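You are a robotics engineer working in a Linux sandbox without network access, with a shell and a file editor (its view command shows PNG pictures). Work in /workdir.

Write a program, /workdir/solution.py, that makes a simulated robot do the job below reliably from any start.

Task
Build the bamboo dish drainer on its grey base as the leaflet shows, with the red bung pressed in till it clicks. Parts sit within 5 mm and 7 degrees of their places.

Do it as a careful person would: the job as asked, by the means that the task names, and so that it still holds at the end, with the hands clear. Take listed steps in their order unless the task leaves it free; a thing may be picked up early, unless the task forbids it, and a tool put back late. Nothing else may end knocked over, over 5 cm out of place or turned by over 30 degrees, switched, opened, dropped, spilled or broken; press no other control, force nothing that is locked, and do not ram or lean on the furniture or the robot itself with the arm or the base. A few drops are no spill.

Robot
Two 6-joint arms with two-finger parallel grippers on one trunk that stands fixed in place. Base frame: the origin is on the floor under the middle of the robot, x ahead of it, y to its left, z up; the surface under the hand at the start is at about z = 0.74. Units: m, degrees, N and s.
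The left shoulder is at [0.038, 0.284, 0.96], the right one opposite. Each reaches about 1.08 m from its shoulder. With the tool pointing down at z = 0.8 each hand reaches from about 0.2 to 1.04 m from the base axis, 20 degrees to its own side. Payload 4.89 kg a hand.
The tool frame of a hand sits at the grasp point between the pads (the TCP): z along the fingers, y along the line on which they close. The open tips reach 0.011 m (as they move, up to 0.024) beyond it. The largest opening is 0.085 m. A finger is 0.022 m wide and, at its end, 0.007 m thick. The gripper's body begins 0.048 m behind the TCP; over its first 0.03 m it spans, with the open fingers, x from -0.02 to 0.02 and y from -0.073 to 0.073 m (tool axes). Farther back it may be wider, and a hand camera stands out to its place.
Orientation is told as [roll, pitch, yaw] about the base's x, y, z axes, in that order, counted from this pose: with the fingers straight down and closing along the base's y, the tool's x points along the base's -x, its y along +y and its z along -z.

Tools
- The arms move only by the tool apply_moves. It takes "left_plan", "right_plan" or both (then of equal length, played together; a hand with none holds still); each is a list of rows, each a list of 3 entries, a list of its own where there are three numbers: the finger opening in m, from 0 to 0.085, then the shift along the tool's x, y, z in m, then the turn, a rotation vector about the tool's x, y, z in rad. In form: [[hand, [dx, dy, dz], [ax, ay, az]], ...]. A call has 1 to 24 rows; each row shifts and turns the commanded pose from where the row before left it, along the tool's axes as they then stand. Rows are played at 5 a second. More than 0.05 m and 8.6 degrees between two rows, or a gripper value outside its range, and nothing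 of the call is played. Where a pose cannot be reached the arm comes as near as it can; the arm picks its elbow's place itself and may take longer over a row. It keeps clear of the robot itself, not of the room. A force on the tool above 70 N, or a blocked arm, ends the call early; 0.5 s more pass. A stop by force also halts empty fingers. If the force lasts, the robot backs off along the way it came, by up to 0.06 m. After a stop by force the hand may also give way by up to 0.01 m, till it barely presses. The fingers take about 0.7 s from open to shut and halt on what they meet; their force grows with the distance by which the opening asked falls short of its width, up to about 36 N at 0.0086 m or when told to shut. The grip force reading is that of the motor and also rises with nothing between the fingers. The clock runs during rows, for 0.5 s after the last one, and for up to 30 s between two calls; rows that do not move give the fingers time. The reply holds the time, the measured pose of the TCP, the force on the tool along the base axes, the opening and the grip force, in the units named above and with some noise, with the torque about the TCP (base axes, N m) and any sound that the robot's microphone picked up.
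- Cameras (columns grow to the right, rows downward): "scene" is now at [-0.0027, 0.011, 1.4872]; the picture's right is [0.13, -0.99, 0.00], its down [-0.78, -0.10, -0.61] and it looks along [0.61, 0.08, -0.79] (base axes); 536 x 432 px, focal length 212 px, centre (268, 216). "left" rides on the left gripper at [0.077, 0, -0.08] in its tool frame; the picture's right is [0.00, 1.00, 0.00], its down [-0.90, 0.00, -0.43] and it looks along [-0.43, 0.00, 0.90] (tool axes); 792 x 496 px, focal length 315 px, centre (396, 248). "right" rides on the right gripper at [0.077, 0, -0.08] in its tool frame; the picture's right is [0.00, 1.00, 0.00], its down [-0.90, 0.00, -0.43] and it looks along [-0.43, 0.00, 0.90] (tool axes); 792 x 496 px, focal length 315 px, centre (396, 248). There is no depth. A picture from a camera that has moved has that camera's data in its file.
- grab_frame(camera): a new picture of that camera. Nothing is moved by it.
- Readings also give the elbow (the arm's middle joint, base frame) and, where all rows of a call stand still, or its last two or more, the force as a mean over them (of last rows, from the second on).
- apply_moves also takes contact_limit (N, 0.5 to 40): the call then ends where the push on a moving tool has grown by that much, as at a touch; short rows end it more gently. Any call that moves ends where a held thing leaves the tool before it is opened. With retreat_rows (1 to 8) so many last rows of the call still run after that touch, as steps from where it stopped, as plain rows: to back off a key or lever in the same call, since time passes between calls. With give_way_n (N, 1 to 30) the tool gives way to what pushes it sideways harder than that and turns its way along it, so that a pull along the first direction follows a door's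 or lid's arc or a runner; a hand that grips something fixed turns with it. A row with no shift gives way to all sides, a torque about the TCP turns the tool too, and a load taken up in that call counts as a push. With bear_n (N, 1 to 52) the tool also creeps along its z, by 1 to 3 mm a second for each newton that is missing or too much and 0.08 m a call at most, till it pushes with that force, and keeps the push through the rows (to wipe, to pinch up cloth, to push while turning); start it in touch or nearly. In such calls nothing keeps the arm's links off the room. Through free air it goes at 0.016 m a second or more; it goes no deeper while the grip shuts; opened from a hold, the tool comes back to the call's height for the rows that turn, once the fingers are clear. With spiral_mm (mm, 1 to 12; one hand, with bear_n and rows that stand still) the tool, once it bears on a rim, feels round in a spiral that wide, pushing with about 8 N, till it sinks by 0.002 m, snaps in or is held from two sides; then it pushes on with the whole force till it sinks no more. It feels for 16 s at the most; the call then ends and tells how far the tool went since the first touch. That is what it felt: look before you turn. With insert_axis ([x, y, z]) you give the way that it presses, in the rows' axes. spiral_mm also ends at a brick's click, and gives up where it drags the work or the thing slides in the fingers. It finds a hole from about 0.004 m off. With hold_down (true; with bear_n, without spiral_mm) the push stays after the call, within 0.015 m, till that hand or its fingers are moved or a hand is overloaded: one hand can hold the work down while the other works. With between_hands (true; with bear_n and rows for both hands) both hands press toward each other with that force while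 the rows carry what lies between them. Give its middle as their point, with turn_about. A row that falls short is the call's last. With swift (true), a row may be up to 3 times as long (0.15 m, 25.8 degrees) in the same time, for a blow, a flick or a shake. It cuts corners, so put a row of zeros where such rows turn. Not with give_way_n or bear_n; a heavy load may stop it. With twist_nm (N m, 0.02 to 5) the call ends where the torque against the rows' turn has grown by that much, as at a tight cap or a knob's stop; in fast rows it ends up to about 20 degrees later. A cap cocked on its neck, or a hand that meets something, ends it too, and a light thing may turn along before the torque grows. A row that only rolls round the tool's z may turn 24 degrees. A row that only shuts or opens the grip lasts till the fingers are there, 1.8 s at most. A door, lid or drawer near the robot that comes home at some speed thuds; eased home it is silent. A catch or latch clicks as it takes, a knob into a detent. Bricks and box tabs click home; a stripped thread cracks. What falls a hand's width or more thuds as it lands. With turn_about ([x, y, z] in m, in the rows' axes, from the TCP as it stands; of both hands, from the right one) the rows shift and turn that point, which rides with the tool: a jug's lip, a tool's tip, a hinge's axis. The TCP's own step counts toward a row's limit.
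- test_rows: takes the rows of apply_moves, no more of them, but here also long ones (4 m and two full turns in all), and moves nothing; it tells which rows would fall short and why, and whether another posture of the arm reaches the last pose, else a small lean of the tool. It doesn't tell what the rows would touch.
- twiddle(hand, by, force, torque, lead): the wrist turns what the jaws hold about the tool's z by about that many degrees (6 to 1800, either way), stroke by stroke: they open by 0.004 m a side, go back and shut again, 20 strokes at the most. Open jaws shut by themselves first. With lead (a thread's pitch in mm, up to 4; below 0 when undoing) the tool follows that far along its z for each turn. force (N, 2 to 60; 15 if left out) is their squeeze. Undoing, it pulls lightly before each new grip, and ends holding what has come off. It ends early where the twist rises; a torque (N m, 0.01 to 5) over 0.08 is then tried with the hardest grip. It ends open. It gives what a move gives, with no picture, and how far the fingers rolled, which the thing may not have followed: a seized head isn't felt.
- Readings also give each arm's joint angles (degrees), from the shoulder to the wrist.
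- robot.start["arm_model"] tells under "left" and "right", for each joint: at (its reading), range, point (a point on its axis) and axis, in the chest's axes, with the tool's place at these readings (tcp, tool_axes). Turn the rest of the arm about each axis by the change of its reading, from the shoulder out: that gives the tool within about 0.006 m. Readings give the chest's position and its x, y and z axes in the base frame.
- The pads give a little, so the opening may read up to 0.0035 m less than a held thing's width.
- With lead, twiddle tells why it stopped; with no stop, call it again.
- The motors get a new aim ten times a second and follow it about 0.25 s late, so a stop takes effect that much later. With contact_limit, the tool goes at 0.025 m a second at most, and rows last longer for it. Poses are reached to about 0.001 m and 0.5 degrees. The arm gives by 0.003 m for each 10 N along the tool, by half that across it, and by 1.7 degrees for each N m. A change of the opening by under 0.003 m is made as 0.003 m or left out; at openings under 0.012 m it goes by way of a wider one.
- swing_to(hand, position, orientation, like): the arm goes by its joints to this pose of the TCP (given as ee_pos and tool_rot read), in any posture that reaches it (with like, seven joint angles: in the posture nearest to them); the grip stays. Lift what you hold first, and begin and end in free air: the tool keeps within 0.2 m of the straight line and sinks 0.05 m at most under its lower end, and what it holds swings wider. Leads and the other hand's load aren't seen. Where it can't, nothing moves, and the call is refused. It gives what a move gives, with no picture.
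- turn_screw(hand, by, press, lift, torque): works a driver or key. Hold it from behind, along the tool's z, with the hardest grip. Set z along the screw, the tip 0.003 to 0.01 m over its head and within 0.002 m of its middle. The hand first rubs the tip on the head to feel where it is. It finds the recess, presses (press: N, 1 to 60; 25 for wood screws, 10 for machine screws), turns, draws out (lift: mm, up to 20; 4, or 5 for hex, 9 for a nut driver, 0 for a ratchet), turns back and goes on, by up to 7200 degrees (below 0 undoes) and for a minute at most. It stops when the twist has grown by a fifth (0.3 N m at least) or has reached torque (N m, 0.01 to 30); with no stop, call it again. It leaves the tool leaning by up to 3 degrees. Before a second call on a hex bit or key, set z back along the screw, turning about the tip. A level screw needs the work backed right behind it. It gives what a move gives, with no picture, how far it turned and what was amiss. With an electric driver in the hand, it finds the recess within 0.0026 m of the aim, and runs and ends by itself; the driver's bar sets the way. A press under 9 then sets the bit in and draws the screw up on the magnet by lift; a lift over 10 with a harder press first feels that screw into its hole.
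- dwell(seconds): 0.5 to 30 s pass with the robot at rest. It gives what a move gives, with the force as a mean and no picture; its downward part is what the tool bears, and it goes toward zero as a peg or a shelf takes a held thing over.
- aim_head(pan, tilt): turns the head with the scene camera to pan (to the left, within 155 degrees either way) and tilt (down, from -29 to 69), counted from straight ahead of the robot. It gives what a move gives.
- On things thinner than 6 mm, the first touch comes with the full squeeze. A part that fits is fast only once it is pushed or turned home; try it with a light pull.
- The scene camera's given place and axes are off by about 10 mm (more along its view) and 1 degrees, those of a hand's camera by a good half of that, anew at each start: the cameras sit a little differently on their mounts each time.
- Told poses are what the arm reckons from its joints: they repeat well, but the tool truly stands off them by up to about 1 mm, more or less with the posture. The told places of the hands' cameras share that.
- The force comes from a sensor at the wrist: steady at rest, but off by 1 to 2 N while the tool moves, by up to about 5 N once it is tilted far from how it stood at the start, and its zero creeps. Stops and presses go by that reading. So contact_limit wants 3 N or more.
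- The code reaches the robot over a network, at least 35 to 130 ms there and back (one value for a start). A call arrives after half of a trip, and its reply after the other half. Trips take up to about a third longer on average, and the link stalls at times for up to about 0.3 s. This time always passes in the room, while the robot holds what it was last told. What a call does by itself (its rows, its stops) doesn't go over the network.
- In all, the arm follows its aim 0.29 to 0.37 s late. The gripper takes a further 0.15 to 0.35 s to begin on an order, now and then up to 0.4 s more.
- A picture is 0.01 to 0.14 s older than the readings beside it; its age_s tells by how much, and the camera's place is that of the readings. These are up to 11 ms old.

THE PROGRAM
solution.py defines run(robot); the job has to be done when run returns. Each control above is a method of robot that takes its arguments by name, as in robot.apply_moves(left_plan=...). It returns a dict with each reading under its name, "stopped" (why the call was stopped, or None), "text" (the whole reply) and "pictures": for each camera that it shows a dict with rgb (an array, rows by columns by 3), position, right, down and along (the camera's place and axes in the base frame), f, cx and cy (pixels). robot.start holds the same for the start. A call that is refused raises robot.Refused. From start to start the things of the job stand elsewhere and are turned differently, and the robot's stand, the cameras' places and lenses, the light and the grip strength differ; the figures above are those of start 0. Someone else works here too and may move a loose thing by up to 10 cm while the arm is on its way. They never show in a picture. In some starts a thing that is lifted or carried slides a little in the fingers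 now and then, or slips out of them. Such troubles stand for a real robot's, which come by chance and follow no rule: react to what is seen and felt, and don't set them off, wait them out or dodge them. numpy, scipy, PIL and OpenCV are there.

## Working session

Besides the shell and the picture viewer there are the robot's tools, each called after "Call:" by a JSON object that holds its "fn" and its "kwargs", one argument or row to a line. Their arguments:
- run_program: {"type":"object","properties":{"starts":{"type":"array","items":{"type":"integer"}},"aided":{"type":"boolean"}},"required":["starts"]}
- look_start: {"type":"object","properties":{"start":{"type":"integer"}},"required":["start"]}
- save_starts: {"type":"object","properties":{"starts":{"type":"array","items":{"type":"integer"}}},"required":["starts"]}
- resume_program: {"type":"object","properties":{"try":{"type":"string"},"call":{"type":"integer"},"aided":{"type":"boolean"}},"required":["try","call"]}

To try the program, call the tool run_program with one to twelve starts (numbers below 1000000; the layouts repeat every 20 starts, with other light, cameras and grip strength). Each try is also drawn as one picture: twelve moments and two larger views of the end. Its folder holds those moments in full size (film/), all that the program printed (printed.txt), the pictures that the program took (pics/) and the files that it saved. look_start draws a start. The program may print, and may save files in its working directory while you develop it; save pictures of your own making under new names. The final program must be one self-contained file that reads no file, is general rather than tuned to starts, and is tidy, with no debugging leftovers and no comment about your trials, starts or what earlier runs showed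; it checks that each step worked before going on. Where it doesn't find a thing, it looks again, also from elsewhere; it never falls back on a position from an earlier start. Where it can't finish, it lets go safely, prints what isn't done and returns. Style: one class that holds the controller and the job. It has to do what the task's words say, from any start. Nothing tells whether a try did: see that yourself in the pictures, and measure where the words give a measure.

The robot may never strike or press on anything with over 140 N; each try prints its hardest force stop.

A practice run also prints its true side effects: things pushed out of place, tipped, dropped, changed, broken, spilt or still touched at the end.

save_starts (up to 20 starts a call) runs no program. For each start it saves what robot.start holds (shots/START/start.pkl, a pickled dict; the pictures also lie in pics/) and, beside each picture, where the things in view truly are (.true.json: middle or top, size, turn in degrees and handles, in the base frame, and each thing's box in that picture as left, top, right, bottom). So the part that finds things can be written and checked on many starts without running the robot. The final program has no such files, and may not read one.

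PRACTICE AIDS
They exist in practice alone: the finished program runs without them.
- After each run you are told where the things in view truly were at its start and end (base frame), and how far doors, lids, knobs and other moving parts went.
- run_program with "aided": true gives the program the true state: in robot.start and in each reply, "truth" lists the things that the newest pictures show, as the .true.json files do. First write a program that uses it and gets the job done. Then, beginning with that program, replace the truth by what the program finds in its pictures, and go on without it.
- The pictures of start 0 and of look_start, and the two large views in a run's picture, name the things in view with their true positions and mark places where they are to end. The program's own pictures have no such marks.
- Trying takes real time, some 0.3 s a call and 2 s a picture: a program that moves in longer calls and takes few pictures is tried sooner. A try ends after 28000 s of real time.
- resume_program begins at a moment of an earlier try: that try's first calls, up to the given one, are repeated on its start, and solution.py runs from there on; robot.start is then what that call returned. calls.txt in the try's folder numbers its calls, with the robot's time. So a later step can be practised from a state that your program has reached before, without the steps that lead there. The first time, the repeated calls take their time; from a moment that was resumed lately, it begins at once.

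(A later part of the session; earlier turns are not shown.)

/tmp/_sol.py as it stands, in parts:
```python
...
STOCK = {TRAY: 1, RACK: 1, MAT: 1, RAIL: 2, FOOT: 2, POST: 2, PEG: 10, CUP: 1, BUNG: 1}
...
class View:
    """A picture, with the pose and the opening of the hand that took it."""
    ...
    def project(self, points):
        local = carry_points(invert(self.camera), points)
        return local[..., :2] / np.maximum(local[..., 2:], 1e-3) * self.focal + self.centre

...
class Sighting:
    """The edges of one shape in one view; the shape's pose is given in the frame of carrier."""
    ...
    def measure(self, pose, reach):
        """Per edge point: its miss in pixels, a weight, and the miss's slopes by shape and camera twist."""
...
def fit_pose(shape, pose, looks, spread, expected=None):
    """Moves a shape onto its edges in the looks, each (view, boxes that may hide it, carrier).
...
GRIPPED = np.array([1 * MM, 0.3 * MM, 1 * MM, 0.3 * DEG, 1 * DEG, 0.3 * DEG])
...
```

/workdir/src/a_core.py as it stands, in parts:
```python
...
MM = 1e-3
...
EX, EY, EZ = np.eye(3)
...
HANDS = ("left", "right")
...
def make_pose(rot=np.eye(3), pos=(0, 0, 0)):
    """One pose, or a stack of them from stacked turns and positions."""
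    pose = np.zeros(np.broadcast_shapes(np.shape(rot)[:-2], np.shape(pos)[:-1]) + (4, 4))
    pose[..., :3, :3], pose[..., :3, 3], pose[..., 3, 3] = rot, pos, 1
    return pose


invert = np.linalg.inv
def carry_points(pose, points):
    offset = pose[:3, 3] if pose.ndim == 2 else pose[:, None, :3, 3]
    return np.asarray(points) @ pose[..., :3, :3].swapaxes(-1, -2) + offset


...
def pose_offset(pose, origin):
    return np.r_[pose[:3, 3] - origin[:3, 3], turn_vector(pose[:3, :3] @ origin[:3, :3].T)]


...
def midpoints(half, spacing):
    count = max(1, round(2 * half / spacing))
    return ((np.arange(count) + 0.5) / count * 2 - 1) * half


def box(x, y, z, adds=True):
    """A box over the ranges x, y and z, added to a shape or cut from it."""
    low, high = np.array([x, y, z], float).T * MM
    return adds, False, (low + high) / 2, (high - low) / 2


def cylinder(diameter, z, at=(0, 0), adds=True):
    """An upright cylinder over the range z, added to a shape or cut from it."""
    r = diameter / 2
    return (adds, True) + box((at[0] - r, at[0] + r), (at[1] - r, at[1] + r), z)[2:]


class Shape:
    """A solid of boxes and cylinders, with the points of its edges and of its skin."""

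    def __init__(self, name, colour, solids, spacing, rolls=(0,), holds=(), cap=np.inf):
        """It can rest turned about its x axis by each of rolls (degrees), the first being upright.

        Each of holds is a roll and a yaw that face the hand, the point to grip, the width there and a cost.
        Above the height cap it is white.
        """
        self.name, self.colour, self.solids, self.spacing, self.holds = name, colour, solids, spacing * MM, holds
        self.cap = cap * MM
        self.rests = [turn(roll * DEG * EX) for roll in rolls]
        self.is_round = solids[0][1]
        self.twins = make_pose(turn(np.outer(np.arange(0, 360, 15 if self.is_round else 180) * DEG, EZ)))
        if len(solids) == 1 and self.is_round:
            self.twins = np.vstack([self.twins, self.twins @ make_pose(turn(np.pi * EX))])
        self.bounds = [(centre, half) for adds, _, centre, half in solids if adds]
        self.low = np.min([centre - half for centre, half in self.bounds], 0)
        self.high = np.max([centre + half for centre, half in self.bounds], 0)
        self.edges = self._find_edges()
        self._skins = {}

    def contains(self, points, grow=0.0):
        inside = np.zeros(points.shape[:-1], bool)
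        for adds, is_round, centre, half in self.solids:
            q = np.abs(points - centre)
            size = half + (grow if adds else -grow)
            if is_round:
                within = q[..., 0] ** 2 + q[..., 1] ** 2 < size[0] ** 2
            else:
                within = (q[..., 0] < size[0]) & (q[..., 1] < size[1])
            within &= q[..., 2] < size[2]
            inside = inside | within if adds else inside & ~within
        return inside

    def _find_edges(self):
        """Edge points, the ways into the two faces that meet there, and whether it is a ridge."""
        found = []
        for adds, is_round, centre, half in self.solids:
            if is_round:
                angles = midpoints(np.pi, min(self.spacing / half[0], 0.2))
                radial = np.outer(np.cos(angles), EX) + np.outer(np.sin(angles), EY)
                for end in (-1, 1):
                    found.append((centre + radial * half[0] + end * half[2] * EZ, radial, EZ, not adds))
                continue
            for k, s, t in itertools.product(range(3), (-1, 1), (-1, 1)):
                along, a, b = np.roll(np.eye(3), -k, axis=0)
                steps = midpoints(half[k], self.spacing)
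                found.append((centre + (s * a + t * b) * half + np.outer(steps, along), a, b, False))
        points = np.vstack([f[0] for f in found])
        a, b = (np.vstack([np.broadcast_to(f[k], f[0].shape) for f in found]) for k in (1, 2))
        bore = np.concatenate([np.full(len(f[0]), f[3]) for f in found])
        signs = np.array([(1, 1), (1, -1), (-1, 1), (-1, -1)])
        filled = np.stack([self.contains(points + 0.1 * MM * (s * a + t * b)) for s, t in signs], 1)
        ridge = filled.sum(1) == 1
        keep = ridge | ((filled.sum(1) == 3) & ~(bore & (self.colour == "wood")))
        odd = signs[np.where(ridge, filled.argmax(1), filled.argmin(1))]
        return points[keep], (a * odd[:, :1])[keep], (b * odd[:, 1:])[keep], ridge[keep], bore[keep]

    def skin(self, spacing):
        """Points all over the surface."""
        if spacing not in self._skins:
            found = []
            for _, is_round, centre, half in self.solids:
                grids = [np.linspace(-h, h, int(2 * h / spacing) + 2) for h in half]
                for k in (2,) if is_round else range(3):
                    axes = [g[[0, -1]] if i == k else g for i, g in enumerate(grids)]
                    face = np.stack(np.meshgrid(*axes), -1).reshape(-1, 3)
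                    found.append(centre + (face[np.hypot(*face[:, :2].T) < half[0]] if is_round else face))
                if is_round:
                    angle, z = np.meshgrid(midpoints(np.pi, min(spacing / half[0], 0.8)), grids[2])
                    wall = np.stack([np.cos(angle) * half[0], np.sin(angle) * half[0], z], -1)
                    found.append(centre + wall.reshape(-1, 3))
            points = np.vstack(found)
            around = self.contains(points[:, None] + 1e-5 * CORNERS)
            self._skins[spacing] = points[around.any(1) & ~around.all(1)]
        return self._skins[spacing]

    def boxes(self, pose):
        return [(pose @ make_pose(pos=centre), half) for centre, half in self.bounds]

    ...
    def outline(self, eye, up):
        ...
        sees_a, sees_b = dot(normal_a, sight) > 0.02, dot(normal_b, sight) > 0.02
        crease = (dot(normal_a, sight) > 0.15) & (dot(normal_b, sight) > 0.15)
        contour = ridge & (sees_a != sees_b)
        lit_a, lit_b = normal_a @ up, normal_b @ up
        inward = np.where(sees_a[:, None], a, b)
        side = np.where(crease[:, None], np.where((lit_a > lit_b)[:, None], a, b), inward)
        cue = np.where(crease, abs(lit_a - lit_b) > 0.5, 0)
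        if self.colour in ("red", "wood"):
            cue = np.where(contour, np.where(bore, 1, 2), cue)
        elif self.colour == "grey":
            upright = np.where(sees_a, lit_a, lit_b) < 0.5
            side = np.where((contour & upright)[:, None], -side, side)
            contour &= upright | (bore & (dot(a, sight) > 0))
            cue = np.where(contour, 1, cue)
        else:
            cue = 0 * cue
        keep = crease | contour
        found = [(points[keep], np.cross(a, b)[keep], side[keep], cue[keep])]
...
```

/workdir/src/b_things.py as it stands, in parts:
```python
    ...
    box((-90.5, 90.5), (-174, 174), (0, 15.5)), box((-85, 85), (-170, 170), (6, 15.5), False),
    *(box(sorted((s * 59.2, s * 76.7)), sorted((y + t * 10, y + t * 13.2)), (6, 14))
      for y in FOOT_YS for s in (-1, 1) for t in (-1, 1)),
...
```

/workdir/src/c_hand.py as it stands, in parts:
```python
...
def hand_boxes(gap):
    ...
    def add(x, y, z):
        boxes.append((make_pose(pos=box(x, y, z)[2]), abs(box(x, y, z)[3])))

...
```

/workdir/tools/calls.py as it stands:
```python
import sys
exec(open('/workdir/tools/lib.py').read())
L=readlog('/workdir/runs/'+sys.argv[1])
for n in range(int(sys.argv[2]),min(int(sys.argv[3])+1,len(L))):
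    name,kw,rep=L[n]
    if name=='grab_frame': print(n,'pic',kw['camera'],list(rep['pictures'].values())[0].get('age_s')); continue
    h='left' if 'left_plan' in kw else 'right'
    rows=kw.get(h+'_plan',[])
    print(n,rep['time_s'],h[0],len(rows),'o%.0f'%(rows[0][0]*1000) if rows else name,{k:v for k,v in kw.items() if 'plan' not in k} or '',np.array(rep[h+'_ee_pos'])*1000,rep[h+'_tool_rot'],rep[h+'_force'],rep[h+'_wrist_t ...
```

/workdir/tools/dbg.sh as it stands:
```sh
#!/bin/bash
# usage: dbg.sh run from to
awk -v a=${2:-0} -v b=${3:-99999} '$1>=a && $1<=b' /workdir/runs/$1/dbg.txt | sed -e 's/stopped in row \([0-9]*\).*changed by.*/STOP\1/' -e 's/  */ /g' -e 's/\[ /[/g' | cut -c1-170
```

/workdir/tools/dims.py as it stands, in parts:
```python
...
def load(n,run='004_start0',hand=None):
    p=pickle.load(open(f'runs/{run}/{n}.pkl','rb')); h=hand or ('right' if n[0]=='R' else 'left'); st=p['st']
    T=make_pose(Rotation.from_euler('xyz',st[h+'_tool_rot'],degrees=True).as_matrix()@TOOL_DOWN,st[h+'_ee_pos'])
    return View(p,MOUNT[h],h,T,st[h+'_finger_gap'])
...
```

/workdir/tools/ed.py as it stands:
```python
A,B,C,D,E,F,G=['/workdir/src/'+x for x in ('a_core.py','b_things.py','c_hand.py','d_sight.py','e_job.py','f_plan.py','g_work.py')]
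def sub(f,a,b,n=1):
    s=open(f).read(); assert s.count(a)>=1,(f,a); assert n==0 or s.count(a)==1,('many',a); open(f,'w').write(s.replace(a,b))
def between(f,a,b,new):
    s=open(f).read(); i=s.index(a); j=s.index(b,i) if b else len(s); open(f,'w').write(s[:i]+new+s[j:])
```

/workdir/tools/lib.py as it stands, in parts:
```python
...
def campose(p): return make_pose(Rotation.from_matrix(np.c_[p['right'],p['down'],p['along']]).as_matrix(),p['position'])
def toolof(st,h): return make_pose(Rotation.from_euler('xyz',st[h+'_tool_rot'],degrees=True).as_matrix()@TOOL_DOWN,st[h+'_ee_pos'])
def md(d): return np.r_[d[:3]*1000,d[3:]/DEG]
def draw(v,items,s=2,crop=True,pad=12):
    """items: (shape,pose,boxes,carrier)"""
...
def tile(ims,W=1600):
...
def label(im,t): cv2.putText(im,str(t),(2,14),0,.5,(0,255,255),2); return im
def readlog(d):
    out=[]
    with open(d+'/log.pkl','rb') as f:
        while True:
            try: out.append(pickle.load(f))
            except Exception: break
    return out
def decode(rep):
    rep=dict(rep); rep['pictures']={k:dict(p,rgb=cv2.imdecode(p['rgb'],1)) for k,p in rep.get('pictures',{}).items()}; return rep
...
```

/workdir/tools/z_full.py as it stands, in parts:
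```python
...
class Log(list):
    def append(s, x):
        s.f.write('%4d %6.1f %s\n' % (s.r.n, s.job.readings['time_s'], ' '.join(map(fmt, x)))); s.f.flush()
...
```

View /workdir/v/pp.png

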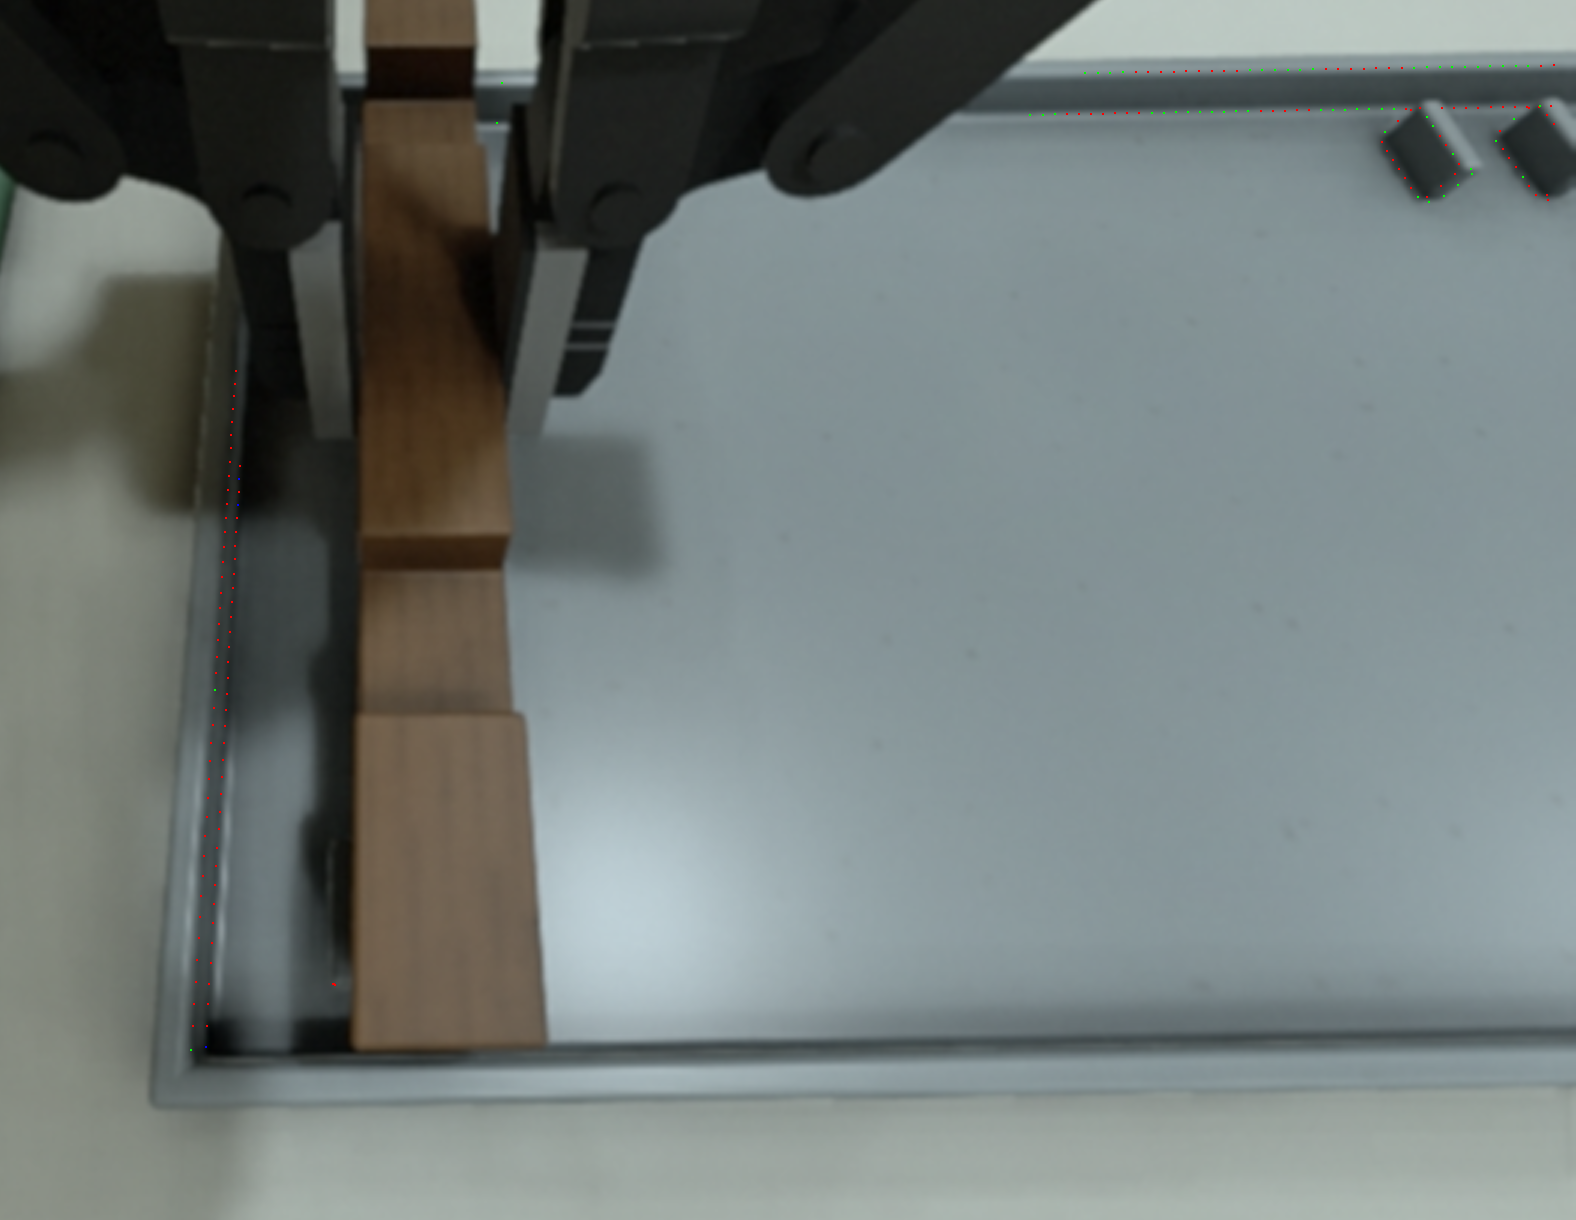

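```bash
cd /workdir; cat > /tmp/q.py <<'EOF'
import re,numpy as np,matplotlib
EOF
cat > /tmp/q.py <<'EOF'
import re,numpy as np
np.set_printoptions(precision=1,suppress=True,linewidth=200)
for r,hi in (('009_start2',230),('009_start4',330),('009_start19',240)):
    last=-5; out=[]
    for l in open(f'/workdir/runs/{r}/dbg.txt'):
        w=l.split(); n=int(w[0])
        if n>hi: break
        if w[2]=='press':
            v=[float(x) for x in re.search(r'\[(.*?)\]',l).group(1).split()]
            if n==last+1: out[-1]+='>%.1f'%v[2]
            else: out.append('(%.1f,%.1f) %.1f'%tuple(v))
            last=n
        if w[2]=='grip': out.append('G')
    print(r,'  '.join(out))
EOF
python3 /tmp/q.py; tools/dbg.sh 009_start4 27 60 | head -40; python3 tools/calls.py 009_start4 37 47 | cut -c1-170
```

```text
009_start2 G  G  (-0.1,-0.4) 8.7>8.7  (1.1,-0.1) 8.2>8.4  (0.6,-1.0) 8.1>8.1  (0.1,0.1) 6.6>6.3  (0.6,0.2) 6.6>6.5  (0.4,-0.4) 7.7>6.9  (0.1,-0.2) 6.3>5.9  (0.4,0.4) 6.7>6.5  (2.0,0.7) 8.3>8.0  G  G  (-0.1,0.4) 7.0>7.0  (0.9,0.2) 8.5>8.5  (-0.1,0.1) 6.8>6.6  (-0.2,0.2) 6.5>6.4  (-0.0,0.2) 8.3>6.9  (0.5,-0.4) 8.5>8.6  (-0.1,0.0) 8.1>7.0  (-0.2,0.3) 6.8>6.8  (0.9,0.5) 8.6>8.6  G  G  (-0.1,-0.4) 6.9>7.0  (0.6,0.1) 9.2>9.0  (-0.4,-0.8) 9.0>8.5  (-0.4,0.0) 8.8>7.2  (0.3,0.9) 8.9>8.9  (-0.2,-0.4) 8.7>6.8  (-0.7,0.0) 7.6>7.5  (-0.2,-0.1) 8.7>7.2  (-0.2,-0.1) 8.7>7.9  G  (0.4,-0.3) 0.6
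009_start4 G  G  G  (-0.4,-0.2) 7.2  G  G  (0.7,0.4) 9.7  (0.9,-0.0) 12.0  (0.3,-0.0) 9.8  (0.3,-0.0) 11.4  (0.2,0.7) 10.4  (0.6,-0.0) 10.2  (-0.3,-0.7) 11.9  (-0.3,0.4) 11.5  (1.7,1.7) 10.6  G  G  G  (-0.1,0.2) 10.6  G  G  (0.3,-0.3) 8.9>8.7  (1.8,0.0) 8.1>7.7  (-0.5,-0.4) 7.1>6.6  (-0.6,-0.1) 8.2>6.7  (0.3,1.0) 8.2>7.9  (1.1,-0.1) 7.7>7.6  (-0.8,-0.6) 7.3>7.2  (-0.3,0.1) 7.2>7.1  (1.4,1.4) 6.7>6.4  G  G  (-0.2,-0.2) 8.5>8.9  (-0.5,-0.4) 8.2>6.1  (-0.6,-0.7) 6.5>6.4  (-0.7,-0.4) 6.0>6.1  (0.2,1.7) 7.7>7.6  (0.0,-0.7) 7.9>6.4  (-0.8,-0.6) 6.3>6.1  (-0.5,1.4) 7.4>7.3  (1.4,0.8) 8.0>7.7  G  G  (0.0,-0.0) 8.8>9.1  (1.1,0.2) 8.0>7.4  (-0.3,-0.5) 9.2>8.9  (-0.9,-0.2) 6.5>6.4  (-0.3,-0.0) 8.5>8.7  (-0.8,-0.2) 7.5>6.7  (-1.0,-0.3) 6.3>6.3  (-1.0,-0.0) 8.2>6.2  (0.8,0.4) 7.6>8.9  G  (0.6,0.1) -0.4
009_start19 G  G  (0.1,-0.2) 8.9>8.8  (-0.3,-0.4) 8.3>8.5  (0.0,-0.4) 6.6>6.4  (-0.4,-0.3) 6.4>6.4  (-0.3,-0.3) 8.5>8.4  (-0.1,-0.4) 8.5>6.7  (-0.3,-0.4) 6.5>6.4  (-0.6,0.2) 7.9>6.6  (1.4,0.5) 7.6>7.4  G  G  (0.3,-0.5) 8.5>8.4  (0.7,-0.0) 8.3>9.0  (-0.1,-0.3) 6.5>6.3  (-0.2,-0.3) 6.6>6.5  (0.1,0.8) 7.4>7.7  (0.8,-1.0) 8.4>8.4  (-0.2,-0.4) 8.0>6.4  (-1.1,0.9) 7.3>8.0  (0.8,0.9) 7.3>7.2  G  G  (-0.2,-0.8) 8.2>8.5  (-0.3,-0.7) 7.9>8.0  (-0.6,-0.8) 7.3>7.0  (-0.7,-0.5) 8.1>7.0  (-0.5,0.5) 8.4>8.3  (1.8,-1.2) 7.9>7.1  (-0.7,-0.7) 6.3>6.2  (-0.6,1.1) 7.5>7.2  (1.4,1.4) 7.9>7.9  G  (0.1,0.3) -0.2
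 27 73.8 review base 0.85 2095 [0.1 0.3 0. 0. 0. 0.02]
 27 73.8 rack 0.81 2137 [553.45 -319.19 739.89][0. 0. 1.] right
 27 73.8 peg 1.00 290 [563.1 -344.06 799.99][-0. -0. 1.] right
 27 73.8 peg 1.00 287 [562.48 -294.19 798.92][-0. -0.01 1. ] right
 27 73.8 peg 1.00 284 [561.71 -244.26 798.84][0. -0. 1.] right
 27 73.8 peg 0.99 291 [611. -343.58 799.17][-0. 0. 1.] right
 27 73.8 peg 1.00 283 [610.22 -293.55 798.61][0. -0. 1.] right
 27 73.8 peg 0.98 290 [564.15 -394.11 798.63][-0.01 -0. 1. ] right
 27 73.8 post 0.94 310 [659.66 -392.79 823.76][0. 0. 1.] right
 27 73.8 peg 0.97 281 [611.86 -393.58 798.15][0. -0. 1.] right
 27 73.8 peg 0.94 289 [609.68 -243.76 798.51][0. -0. 1.] right
 27 73.8 peg 0.96 277 [658.04 -292.95 798.3 ][0.01 -0. 1. ] right
 27 73.8 peg 0.92 289 [658.74 -342.95 799.22][-0. 0. 1.] right
 27 73.8 post 0.96 259 [657.41 -243.21 824.72][-0. -0. 1.] right
 27 73.8 cup 0.86 679 [420.38 -398.96 795.24][-0. 0. 1.] right
 27 73.8 bung 0.81 399 [646.11 -204.73 757.77][0.01 0.01 1. ] right
 27 73.8 plan bung right c3.6 w13 open [27, 27] at [646.11 -204.73 756.41] | lean 15 roll -75 | lean 15 roll 30
 30 88.6 review base 0.49 260 [1.53 -0.21 0. -0. -0. -0.73]
 30 88.6 review post 1.00 52 [0.95 -0.62 0. -0.13 -0.17 -0. ]
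 30 88.6 review bung 0.62 167 [0.28 0.62 0.31 0.18 -0.09 -0. ]
 31 90.2 line [0.75 0.25 0.13]
 32 91.3 line [-0.05 0.15 -0.87]
 37 102.0 grip bung 0.55 69 [1.35 -0.01 -2.61 0.02 -10.11 -0. ]
 37 102.0 review base 0.48 703 [-1.35 -0.07 0. -0. 0. 0.59]
 39 104.1 grip bung 0.59 80 [2.34 0.11 -3.25 0.04 -1.26 -0. ]
 39 104.1 review base 0.65 389 [-1.44 0.62 0. -0. 0. 0.28]
 40 105.7 line [-0.23 0.9 -4.71]
 43 110.5 grip bung 0.59 76 [-0.54 0.01 0.36 0.02 -0.42 -0. ]
 45 113.0 press [-0.37 -0.23 7.16] [0.0, -0.1, 0.2] STOP3
 48 116.1 review bung 0.78 160 [1.21 0.57 -0.12 -0.29 0.26 -0. ]
 48 116.1 plan bung right c1.6 w13 open [27, 27] at [405.48 13.81 747.78] | lean 0 roll 55 | lean 0 roll 27
 50 118.9 review bung 0.80 153 [0.34 0.06 0.01 0.15 0.26 -0. ]
 51 120.4 line [-0.61 -0.05 -0.03]
 56 128.4 grip bung 0.54 84 [2.23 0.16 -5.38 0.02 -9.94 0. ]
 56 128.4 review base 0.67 379 [-0.05 -0.68 0. -0. 0. 0.16]
 58 130.4 grip bung 0.63 100 [0. -0.01 -0.28 0.02 0.05 0. ]
 58 130.4 review base 0.86 95 [0.99 0.11 0. -0. 0. -0.42]
 59 132.0 line [-0.19 -0.26 -1.92]
 60 133.1 line [-0.19 -0.26 -1.42]
37 pic right 0.025
38 104.1 r 5 o0  [ 529.5 -125.6  798.8] [0.1, -4.9, 45.3] [-0.1, -0.3, -0.2] [0.04, -0.04, 0.02] g14.0 38.0  
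39 pic right 0.02
40 105.7 r 3 o0  [ 530.6 -124.2  795.3] [0.1, -3.5, 45.3] [-4.5, -3.5, 12.6] [-0.02, 0.06, 0.01] g14.0 37.4  
41 107.8 r 7 o0  [ 531.  -123.2  840.7] [0.1, -3.5, 45.3] [-0.2, 0.1, -0.9] [-0.01, -0.05, 0.01] g13.6 37.8  
42 110.5 r 7 o0  [405.9  15.3 795. ] [0.2, -3.8, 44.7] [-0.1, -0.1, -0.5] [0.02, -0.03, 0.01] g13.6 37.6  
43 pic right 0.047
44 111.9 r 2 o0  [404.5  13.7 781.9] [-0.1, -3.4, 44.8] [0.1, 0.1, -0.2] [-0.03, 0.01, 0.04] g13.6 37.8  
45 113.0 r 10 o0 {'contact_limit': 3} [404.6  13.5 781.3] [-0.1, -3.4, 44.8] [0.0, -0.1, 0.2] [0.0, -0.01, 0.03] g13.6 38.0 stopped in row 3 ( 
46 114.3 r 1 o27  [404.6  13.5 781.3] [-0.1, -3.4, 44.8] [0.1, -0.1, -0.2] [0.0, 0.02, 0.04] g26.5 0.0  
47 116.1 r 5 o27  [404.9  13.9 811.4] [-0.1, -3.4, 44.8] [0.1, 0.0, -0.6] [-0.02, -0.01, 0.01] g26.5 0.0  
```

```bash
cd /workdir; cat > /tmp/q.py <<'EOF'
exec(open('/workdir/tools/lib.py').read())
ims=[]
for run,ns in (('009_start2',(29,37,39)),('009_start4',(30,37,56)),('009_start19',(29,36,38))):
    L=readlog('/workdir/runs/'+run); st=L[0][2]; M={h:invert(toolof(st,h))@campose(st['pictures'][h]) for h in HANDS}
    mounts=pickle.load(open(f'/workdir/runs/{run}/state.pkl','rb'))[1]
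    for n in ns:
        pic=decode(L[n][2])['pictures']['right']; v=View(pic,mounts['right'],'right',campose(pic)@invert(M['right']),L[n-1][2]['right_finger_gap'])
        c=v.project(carry_points(v.tool,(0,0,.03 if n>33 else .06))).astype(int)
        im=np.asarray(pic['rgb'])[c[1]-60:c[1]+60,c[0]-60:c[0]+60][::-1,::-1,::-1]
        ims.append(label(np.ascontiguousarray((255*(cv2.resize(im,None,fx=4.3,fy=4.3,interpolation=cv2.INTER_CUBIC)/255)**.7).astype('u1')),n))
cv2.imwrite('v/pp.png',tile(ims,1560))
EOF
OMP_NUM_THREADS=1 python3 /tmp/q.py
```

```text
(no output)
```

View /workdir/v/pp.png

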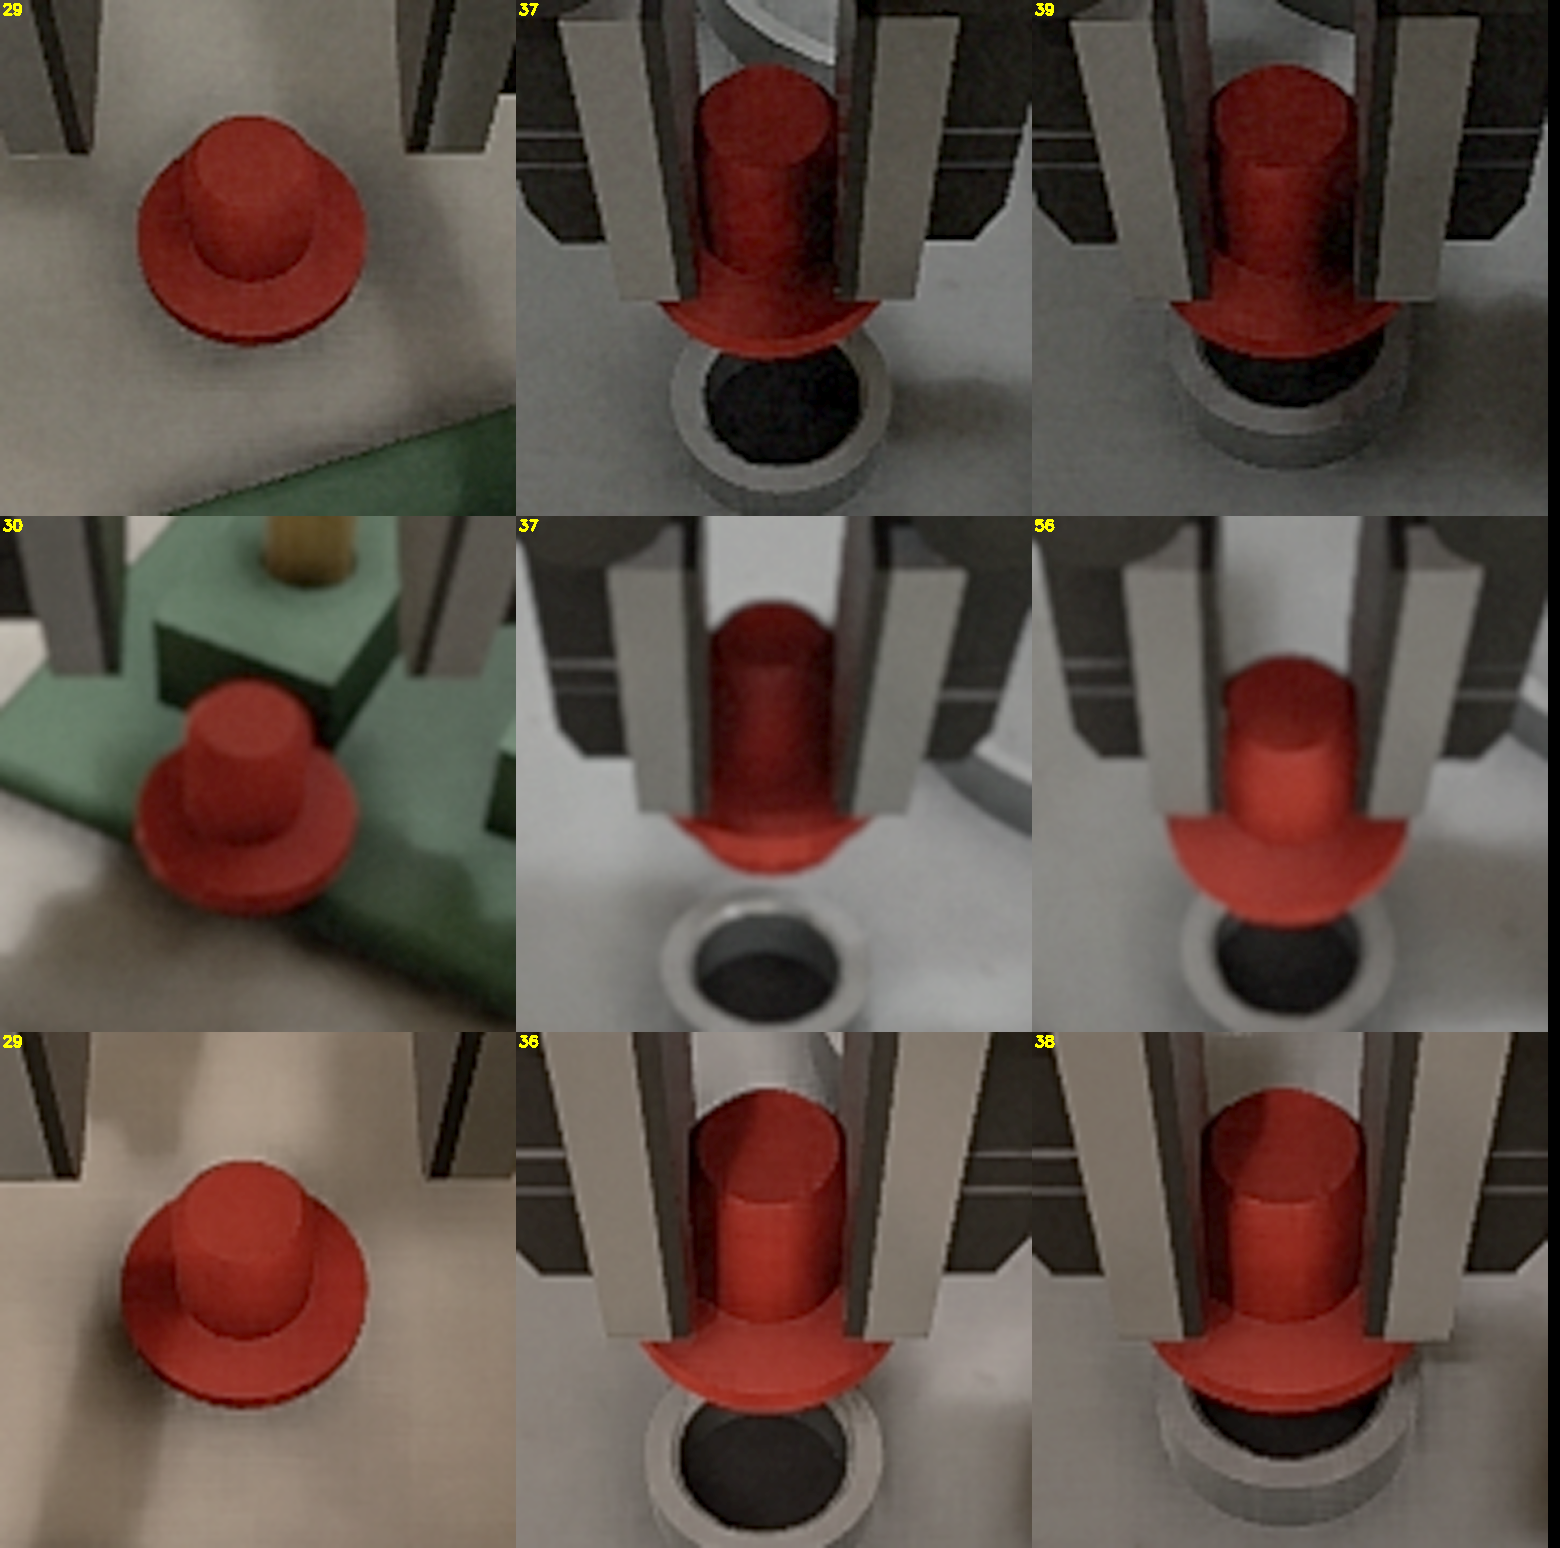

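```bash
cd /workdir; python3 - <<'EOF'
exec(open('tools/ed.py').read())
between(A,'def box(x, y, z, adds=True):','class Shape:','''def box(x, y, z, adds=True):
    """A box over the ranges x, y and z, added to a shape or cut from it."""
    low, high = np.array([x, y, z], float).T * MM
    return SimpleNamespace(adds=adds, is_round=False, centre=(low + high) / 2, half=abs(high - low) / 2)


def cylinder(diameter, z, at=(0, 0), adds=True, top=None):
    """An upright cylinder over the range z, or a cone that narrows to the diameter top."""
    r = diameter / 2
    solid = box((at[0] - r, at[0] + r), (at[1] - r, at[1] + r), z, adds)
    slope = (diameter - (top or diameter)) / 2 / (z[1] - z[0])
    solid.is_round, solid.radius = True, lambda height: r * MM - slope * (height + solid.half[2])
    return solid


''')
sub(A,'self.is_round = solids[0][1]','self.is_round = solids[0].is_round')
sub(A,'self.bounds = [(centre, half) for adds, _, centre, half in solids if adds]','self.bounds = [(solid.centre, solid.half) for solid in solids if solid.adds]')
between(A,'        for adds, is_round, centre, half in self.solids:\n            q = np.abs','    def _find_edges','''        for solid in self.solids:
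            x, y, z = np.moveaxis(points - solid.centre, -1, 0)
            more = grow if solid.adds else -grow
            if solid.is_round:
                within = x ** 2 + y ** 2 < (solid.radius(z) + more) ** 2
            else:
                within = (abs(x) < solid.half[0] + more) & (abs(y) < solid.half[1] + more)
            within &= abs(z) < solid.half[2] + more
            inside = inside | within if solid.adds else inside & ~within
        return inside

''')
sub(A,'''        for adds, is_round, centre, half in self.solids:
            if is_round:
                angles = midpoints(np.pi, min(self.spacing / half[0], 0.2))
                radial = np.outer(np.cos(angles), EX) + np.outer(np.sin(angles), EY)
                for end in (-1, 1):
                    found.append((centre + radial * half[0] + end * half[2] * EZ, radial, EZ, not adds))
''','''        for solid in self.solids:
            centre, half = solid.centre, solid.half
            if solid.is_round:
                angles = midpoints(np.pi, min(self.spacing / half[0], 0.2))
                radial = np.outer(np.cos(angles), EX) + np.outer(np.sin(angles), EY)
                for z in (-half[2], half[2]):
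                    found.append((centre + radial * solid.radius(z) + z * EZ, radial, EZ, not solid.adds))
''')
between(A,'            for _, is_round, centre, half in self.solids:','            points = np.vstack(found)','''            for solid in self.solids:
                grids = [np.linspace(-h, h, int(2 * h / spacing) + 2) for h in solid.half]
                for k in (2,) if solid.is_round else range(3):
                    axes = [g[[0, -1]] if i == k else g for i, g in enumerate(grids)]
                    found.append(solid.centre + np.stack(np.meshgrid(*axes), -1).reshape(-1, 3))
                if solid.is_round:
                    angle, z = np.meshgrid(midpoints(np.pi, min(spacing / solid.half[0], 0.8)), grids[2])
                    wall = np.stack([np.cos(angle) * solid.radius(z), np.sin(angle) * solid.radius(z), z], -1)
                    found.append(solid.centre + wall.reshape(-1, 3))
''')
sub(A,'''        for adds, is_round, centre, half in self.solids:
            distance = np.hypot(*(eye - centre)[:2])
            if not (adds and is_round) or distance < 1.5 * half[0]:
                continue
            for sign in (-1, 1):
                angle = np.arctan2(*(eye - centre)[1::-1]) + sign * np.arccos(half[0] / distance)
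                radial = np.array([np.cos(angle), np.sin(angle), 0])
                line = centre + radial * half[0] + np.outer(midpoints(half[2], self.spacing), EZ)
''','''        for solid in self.solids:
            x, y, z = eye - solid.centre
            if not (solid.adds and solid.is_round) or np.hypot(x, y) < 1.5 * abs(solid.radius(z)):
                continue
            heights = midpoints(solid.half[2], self.spacing)[:, None]
            for sign in (-1, 1):
                angle = np.arctan2(y, x) + sign * np.arccos(solid.radius(z) / np.hypot(x, y))
                radial = np.array([np.cos(angle), np.sin(angle), 0])
                line = solid.centre + radial * solid.radius(heights) + heights * EZ
''')
sub(C,'''        boxes.append((make_pose(pos=box(x, y, z)[2]), abs(box(x, y, z)[3])))''','''        solid = box(x, y, z)
        boxes.append((make_pose(pos=solid.centre), solid.half))''')
sub(B,'box(sorted((s * 59.2, s * 76.7)), sorted((y + t * 10, y + t * 13.2)), (6, 14))','box((s * 59.2, s * 76.7), (y + t * 10, y + t * 13.2), (6, 14))')
EOF
cat > /tmp/q.py <<'EOF'
exec(open('/workdir/tools/lib.py').read())
from scipy.optimize import minimize
S,mounts,bench=pickle.load(open('/tmp/s582.pkl','rb')); L=readlog('/workdir/runs/009_start2'); SH={s.name:s for s in STOCK}
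st=L[0][2]; M={h:invert(toolof(st,h))@campose(st['pictures'][h]) for h in HANDS}
def on(p): return make_pose(Rotation.from_matrix(p[:3,:3]).as_matrix(),p[:3,3])
def view(n):
    h=L[n][1]['camera']; pic=decode(L[n][2])['pictures'][h]; return View(pic,mounts[h],h,campose(pic)@invert(M[h]),L[n-1][2][h+'_finger_gap'])
print([(n,S[n][1] is not None) for n in S if n<480])
items=[]
for n in (29,229,231,437,439,472):
    p=[on(p) for a,p in S[n][0] if a=='bung'][0]; v=view(n); items.append((p,[(v,v.hand_boxes)],np.array([2e-3,2e-3,.3e-3,.005,.005,.005])))
for n in (37,240,447):
    v=view(n); items.append((S[n][1][1],[(v,v.hand_boxes,v.tool)],GRIPPED))
def mk(x): return Shape("bung","red",[cylinder(x[0],(-x[1],0)),cylinder(x[2],(0,x[3])),cylinder(x[4],(x[3],x[6]),top=x[5])],1.2)
def score(x,say=False):
    sh=mk(x); tot=0
    for p,looks,sp in items:
        f=fit_pose(sh,p,looks,sp); m,w,_,_=Sighting(sh,f.pose,*looks[0]).measure(f.pose,1.5)
        s=(np.minimum(2*w,1)*np.exp(-.5*(m/.5)**2)).mean(); tot+=s
        if say: print(round(f.share,2),f.count,round(s,2),md(pose_offset(f.pose,p)))
    return tot
x=np.array([16.4,8,25.6,3,14,11.3,17.4]); best=score(x,True)
for step in (.5,.3,.15):
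    for it in range(2):
        for k in range(2,7):
            for s in (1,-1):
                while True:
                    y=x.copy(); y[k]+=s*step; t=score(y)
                    if t>best: x,best=y,t
                    else: break
    print(x,best)
score(x,True); sh=mk(x); ims=[]
for p,looks,sp in items:
    f=fit_pose(sh,p,looks,sp); l=looks[0]; ims.append(draw(l[0],[(sh,f.pose,l[1],l[2] if len(l)>2 else np.eye(4))],4.5))
cv2.imwrite('v/pp.png',tile(ims,1600))
EOF
OMP_NUM_THREADS=1 python3 /tmp/q.py
```

```text
[(20, False), (27, False), (29, False), (37, True), (39, True), (100, True), (102, True), (164, True), (166, True), (229, False), (231, False), (238, True), (240, True), (301, True), (303, True), (366, True), (368, True), (437, False), (439, False), (445, True), (447, True), (472, False), (475, False)]
0.84 167 0.62 [ 0.6   0.1   0.15  0.08  0.06 -0.  ]
0.69 168 0.56 [ 0.77 -0.04  0.12 -0.02 -0.01  0.  ]
0.75 165 0.59 [ 0.22  0.04  0.12  0.    0.04 -0.  ]
0.68 165 0.54 [ 0.47  1.5   0.16 -0.02  0.02 -0.  ]
0.74 164 0.57 [ 0.21  0.43  0.15 -0.02  0.01 -0.  ]
0.73 165 0.5 [-0.21 -0.19  0.18  0.07  0.02  0.  ]
0.57 73 0.42 [ 0.26 -0.   -0.56  0.01  0.79 -0.  ]
0.65 86 0.52 [ 0.3   0.08 -0.56  0.03  0.45 -0.  ]
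0.63 85 0.48 [ 0.25  0.   -0.48  0.02  0.71 -0.  ]
[16.4  8.  25.6  3.  13.  12.8 16.9] 5.712699538186865
[16.4  8.  25.9  3.  13.3 12.8 16.9] 5.7190933579331125
[16.4   8.   25.75  3.15 13.45 12.8  16.9 ] 5.800786395905911
0.86 157 0.77 [ 0.57  0.15 -0.   -0.01  0.   -0.  ]
0.81 163 0.7 [ 0.8  -0.03 -0.01  0.   -0.    0.  ]
0.88 160 0.74 [ 0.21  0.05  0.   -0.    0.04 -0.  ]
0.78 161 0.68 [ 0.47  1.52  0.03 -0.    0.04 -0.  ]
0.84 160 0.73 [ 0.2   0.42  0.03  0.02  0.02 -0.  ]
0.87 159 0.7 [-0.23 -0.12  0.1  -0.03 -0.    0.  ]
0.62 66 0.43 [-0.05 -0.02  0.04  0.    0.29  0.  ]
0.66 73 0.57 [-0.06  0.04  0.1   0.    0.3  -0.  ]
0.57 73 0.47 [-0.   -0.03  0.02  0.    0.26  0.  ]
```

View /workdir/v/pp.png

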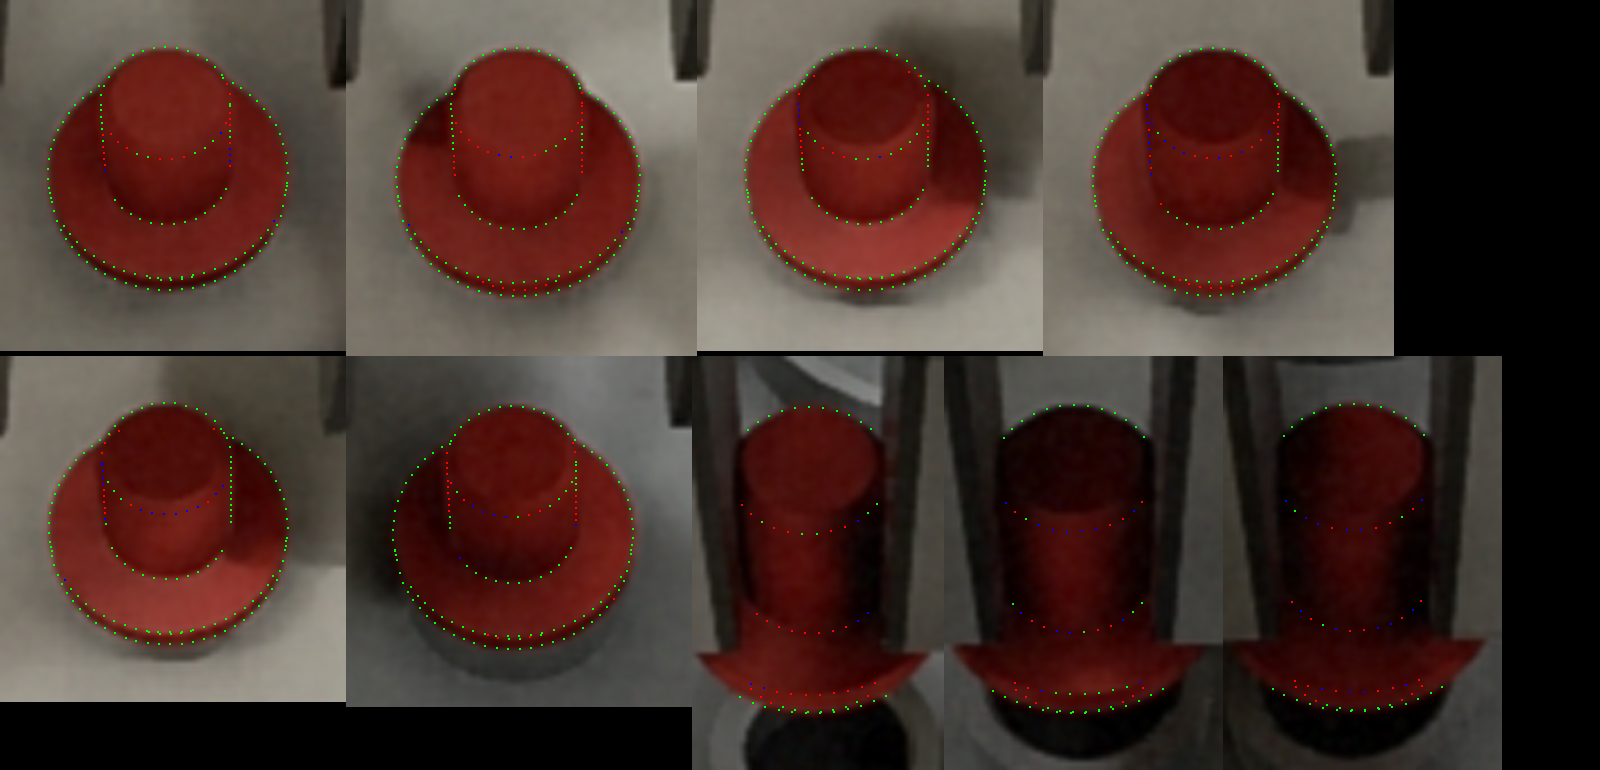

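```bash
cd /workdir; python3 - <<'EOF'
s=open('/tmp/q.py').read()
s=s.replace("cylinder(x[4],(x[3],x[6]),top=x[5])]","cylinder(x[4],(x[3],x[6]-1.3)),cylinder(x[4],(x[6]-1.3,x[6]),top=x[5])]").replace("[16.4,8,25.6,3,14,11.3,17.4]","[16.4,8,25.7,3,13.6,11.5,17.6]").replace("(.5,.3,.15)","(.3,.15)")
open('/tmp/q.py','w').write(s)
EOF
OMP_NUM_THREADS=1 python3 /tmp/q.py | tail -11
```

```text
[16.4  8.  25.7  3.3 13.6 12.4 17.3] 5.837021271684852
[16.4   8.   25.7   3.15 13.6  12.4  17.3 ] 5.865724206483636
0.85 156 0.75 [ 0.55  0.14  0.    0.03 -0.03  0.  ]
0.82 166 0.71 [ 0.79 -0.05 -0.    0.02  0.01  0.  ]
0.91 157 0.8 [ 0.2   0.02  0.    0.04  0.04 -0.  ]
0.83 164 0.72 [ 0.47  1.49  0.05 -0.    0.03  0.  ]
0.87 157 0.75 [ 0.16  0.4   0.03  0.02 -0.03 -0.  ]
0.84 161 0.69 [-0.24 -0.13  0.11 -0.01 -0.01 -0.  ]
0.59 67 0.46 [-0.09 -0.01  0.18  0.    0.22 -0.  ]
0.69 77 0.56 [-0.11  0.05  0.24  0.01  0.32 -0.  ]
0.54 77 0.44 [-0.06  0.01  0.18  0.01  0.25 -0.  ]
```

View /workdir/v/pp.png

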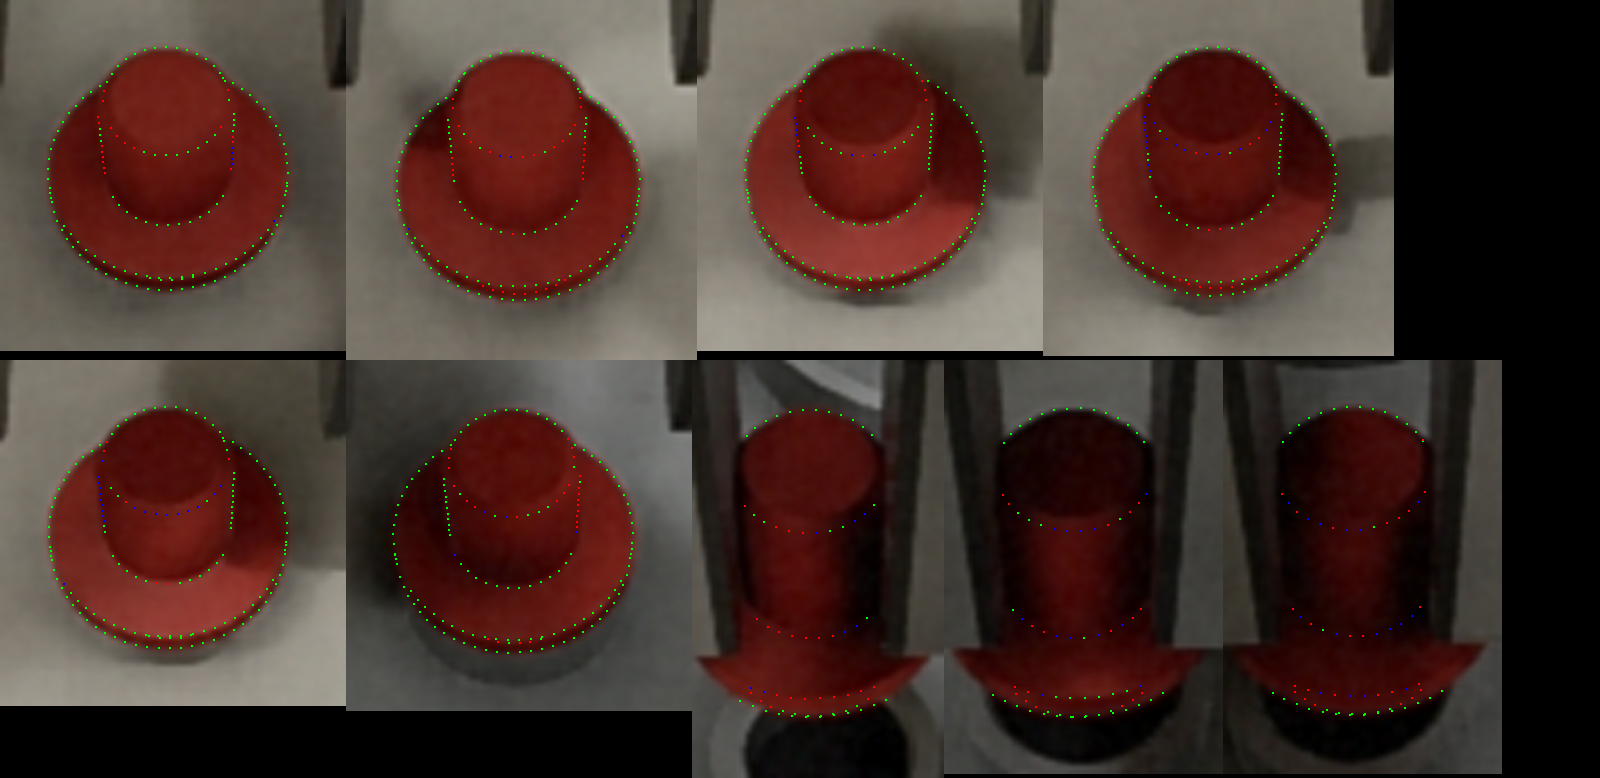

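```bash
cd /workdir; python3 - <<'EOF'
exec(open('tools/ed.py').read())
sub(A,'''            cue = np.where(contour, np.where(bore, 1, 2), cue)
''','''            cue = np.where(contour, np.where(bore, 1, 2), cue * (self.colour == "wood"))
''')
s=open('/tmp/q.py').read()
s=s.replace("[16.4,8,25.7,3,13.6,11.5,17.6]","[16.4,8,25.7,3,13.6,11.6,17.9]")
open('/tmp/q.py','w').write(s)
EOF
OMP_NUM_THREADS=1 python3 /tmp/q.py | tail -11
```

```text
[16.4  8.  25.7  3.3 13.3 11.  18.5] 6.374763434978117
[16.4   8.   25.7   3.3  13.3  11.   18.35] 6.456331514566135
0.86 157 0.77 [ 0.48  0.15  0.01  0.03 -0.03 -0.  ]
0.82 161 0.7 [ 0.71 -0.11  0.    0.01  0.01  0.  ]
0.89 160 0.77 [ 0.22 -0.04  0.02  0.04  0.04 -0.  ]
0.85 160 0.72 [ 0.5   1.41  0.06 -0.02  0.03 -0.  ]
0.86 161 0.76 [ 0.17  0.34  0.05  0.02 -0.03 -0.  ]
0.86 158 0.7 [-0.3  -0.1   0.12 -0.04  0.04  0.  ]
0.87 73 0.7 [-0.28  0.02  0.43  0.02  0.37 -0.  ]
0.85 81 0.68 [-0.17  0.09  0.35  0.03 -0.01 -0.  ]
0.81 83 0.65 [-0.24 -0.02  0.47 -0.   -0.12  0.  ]
```

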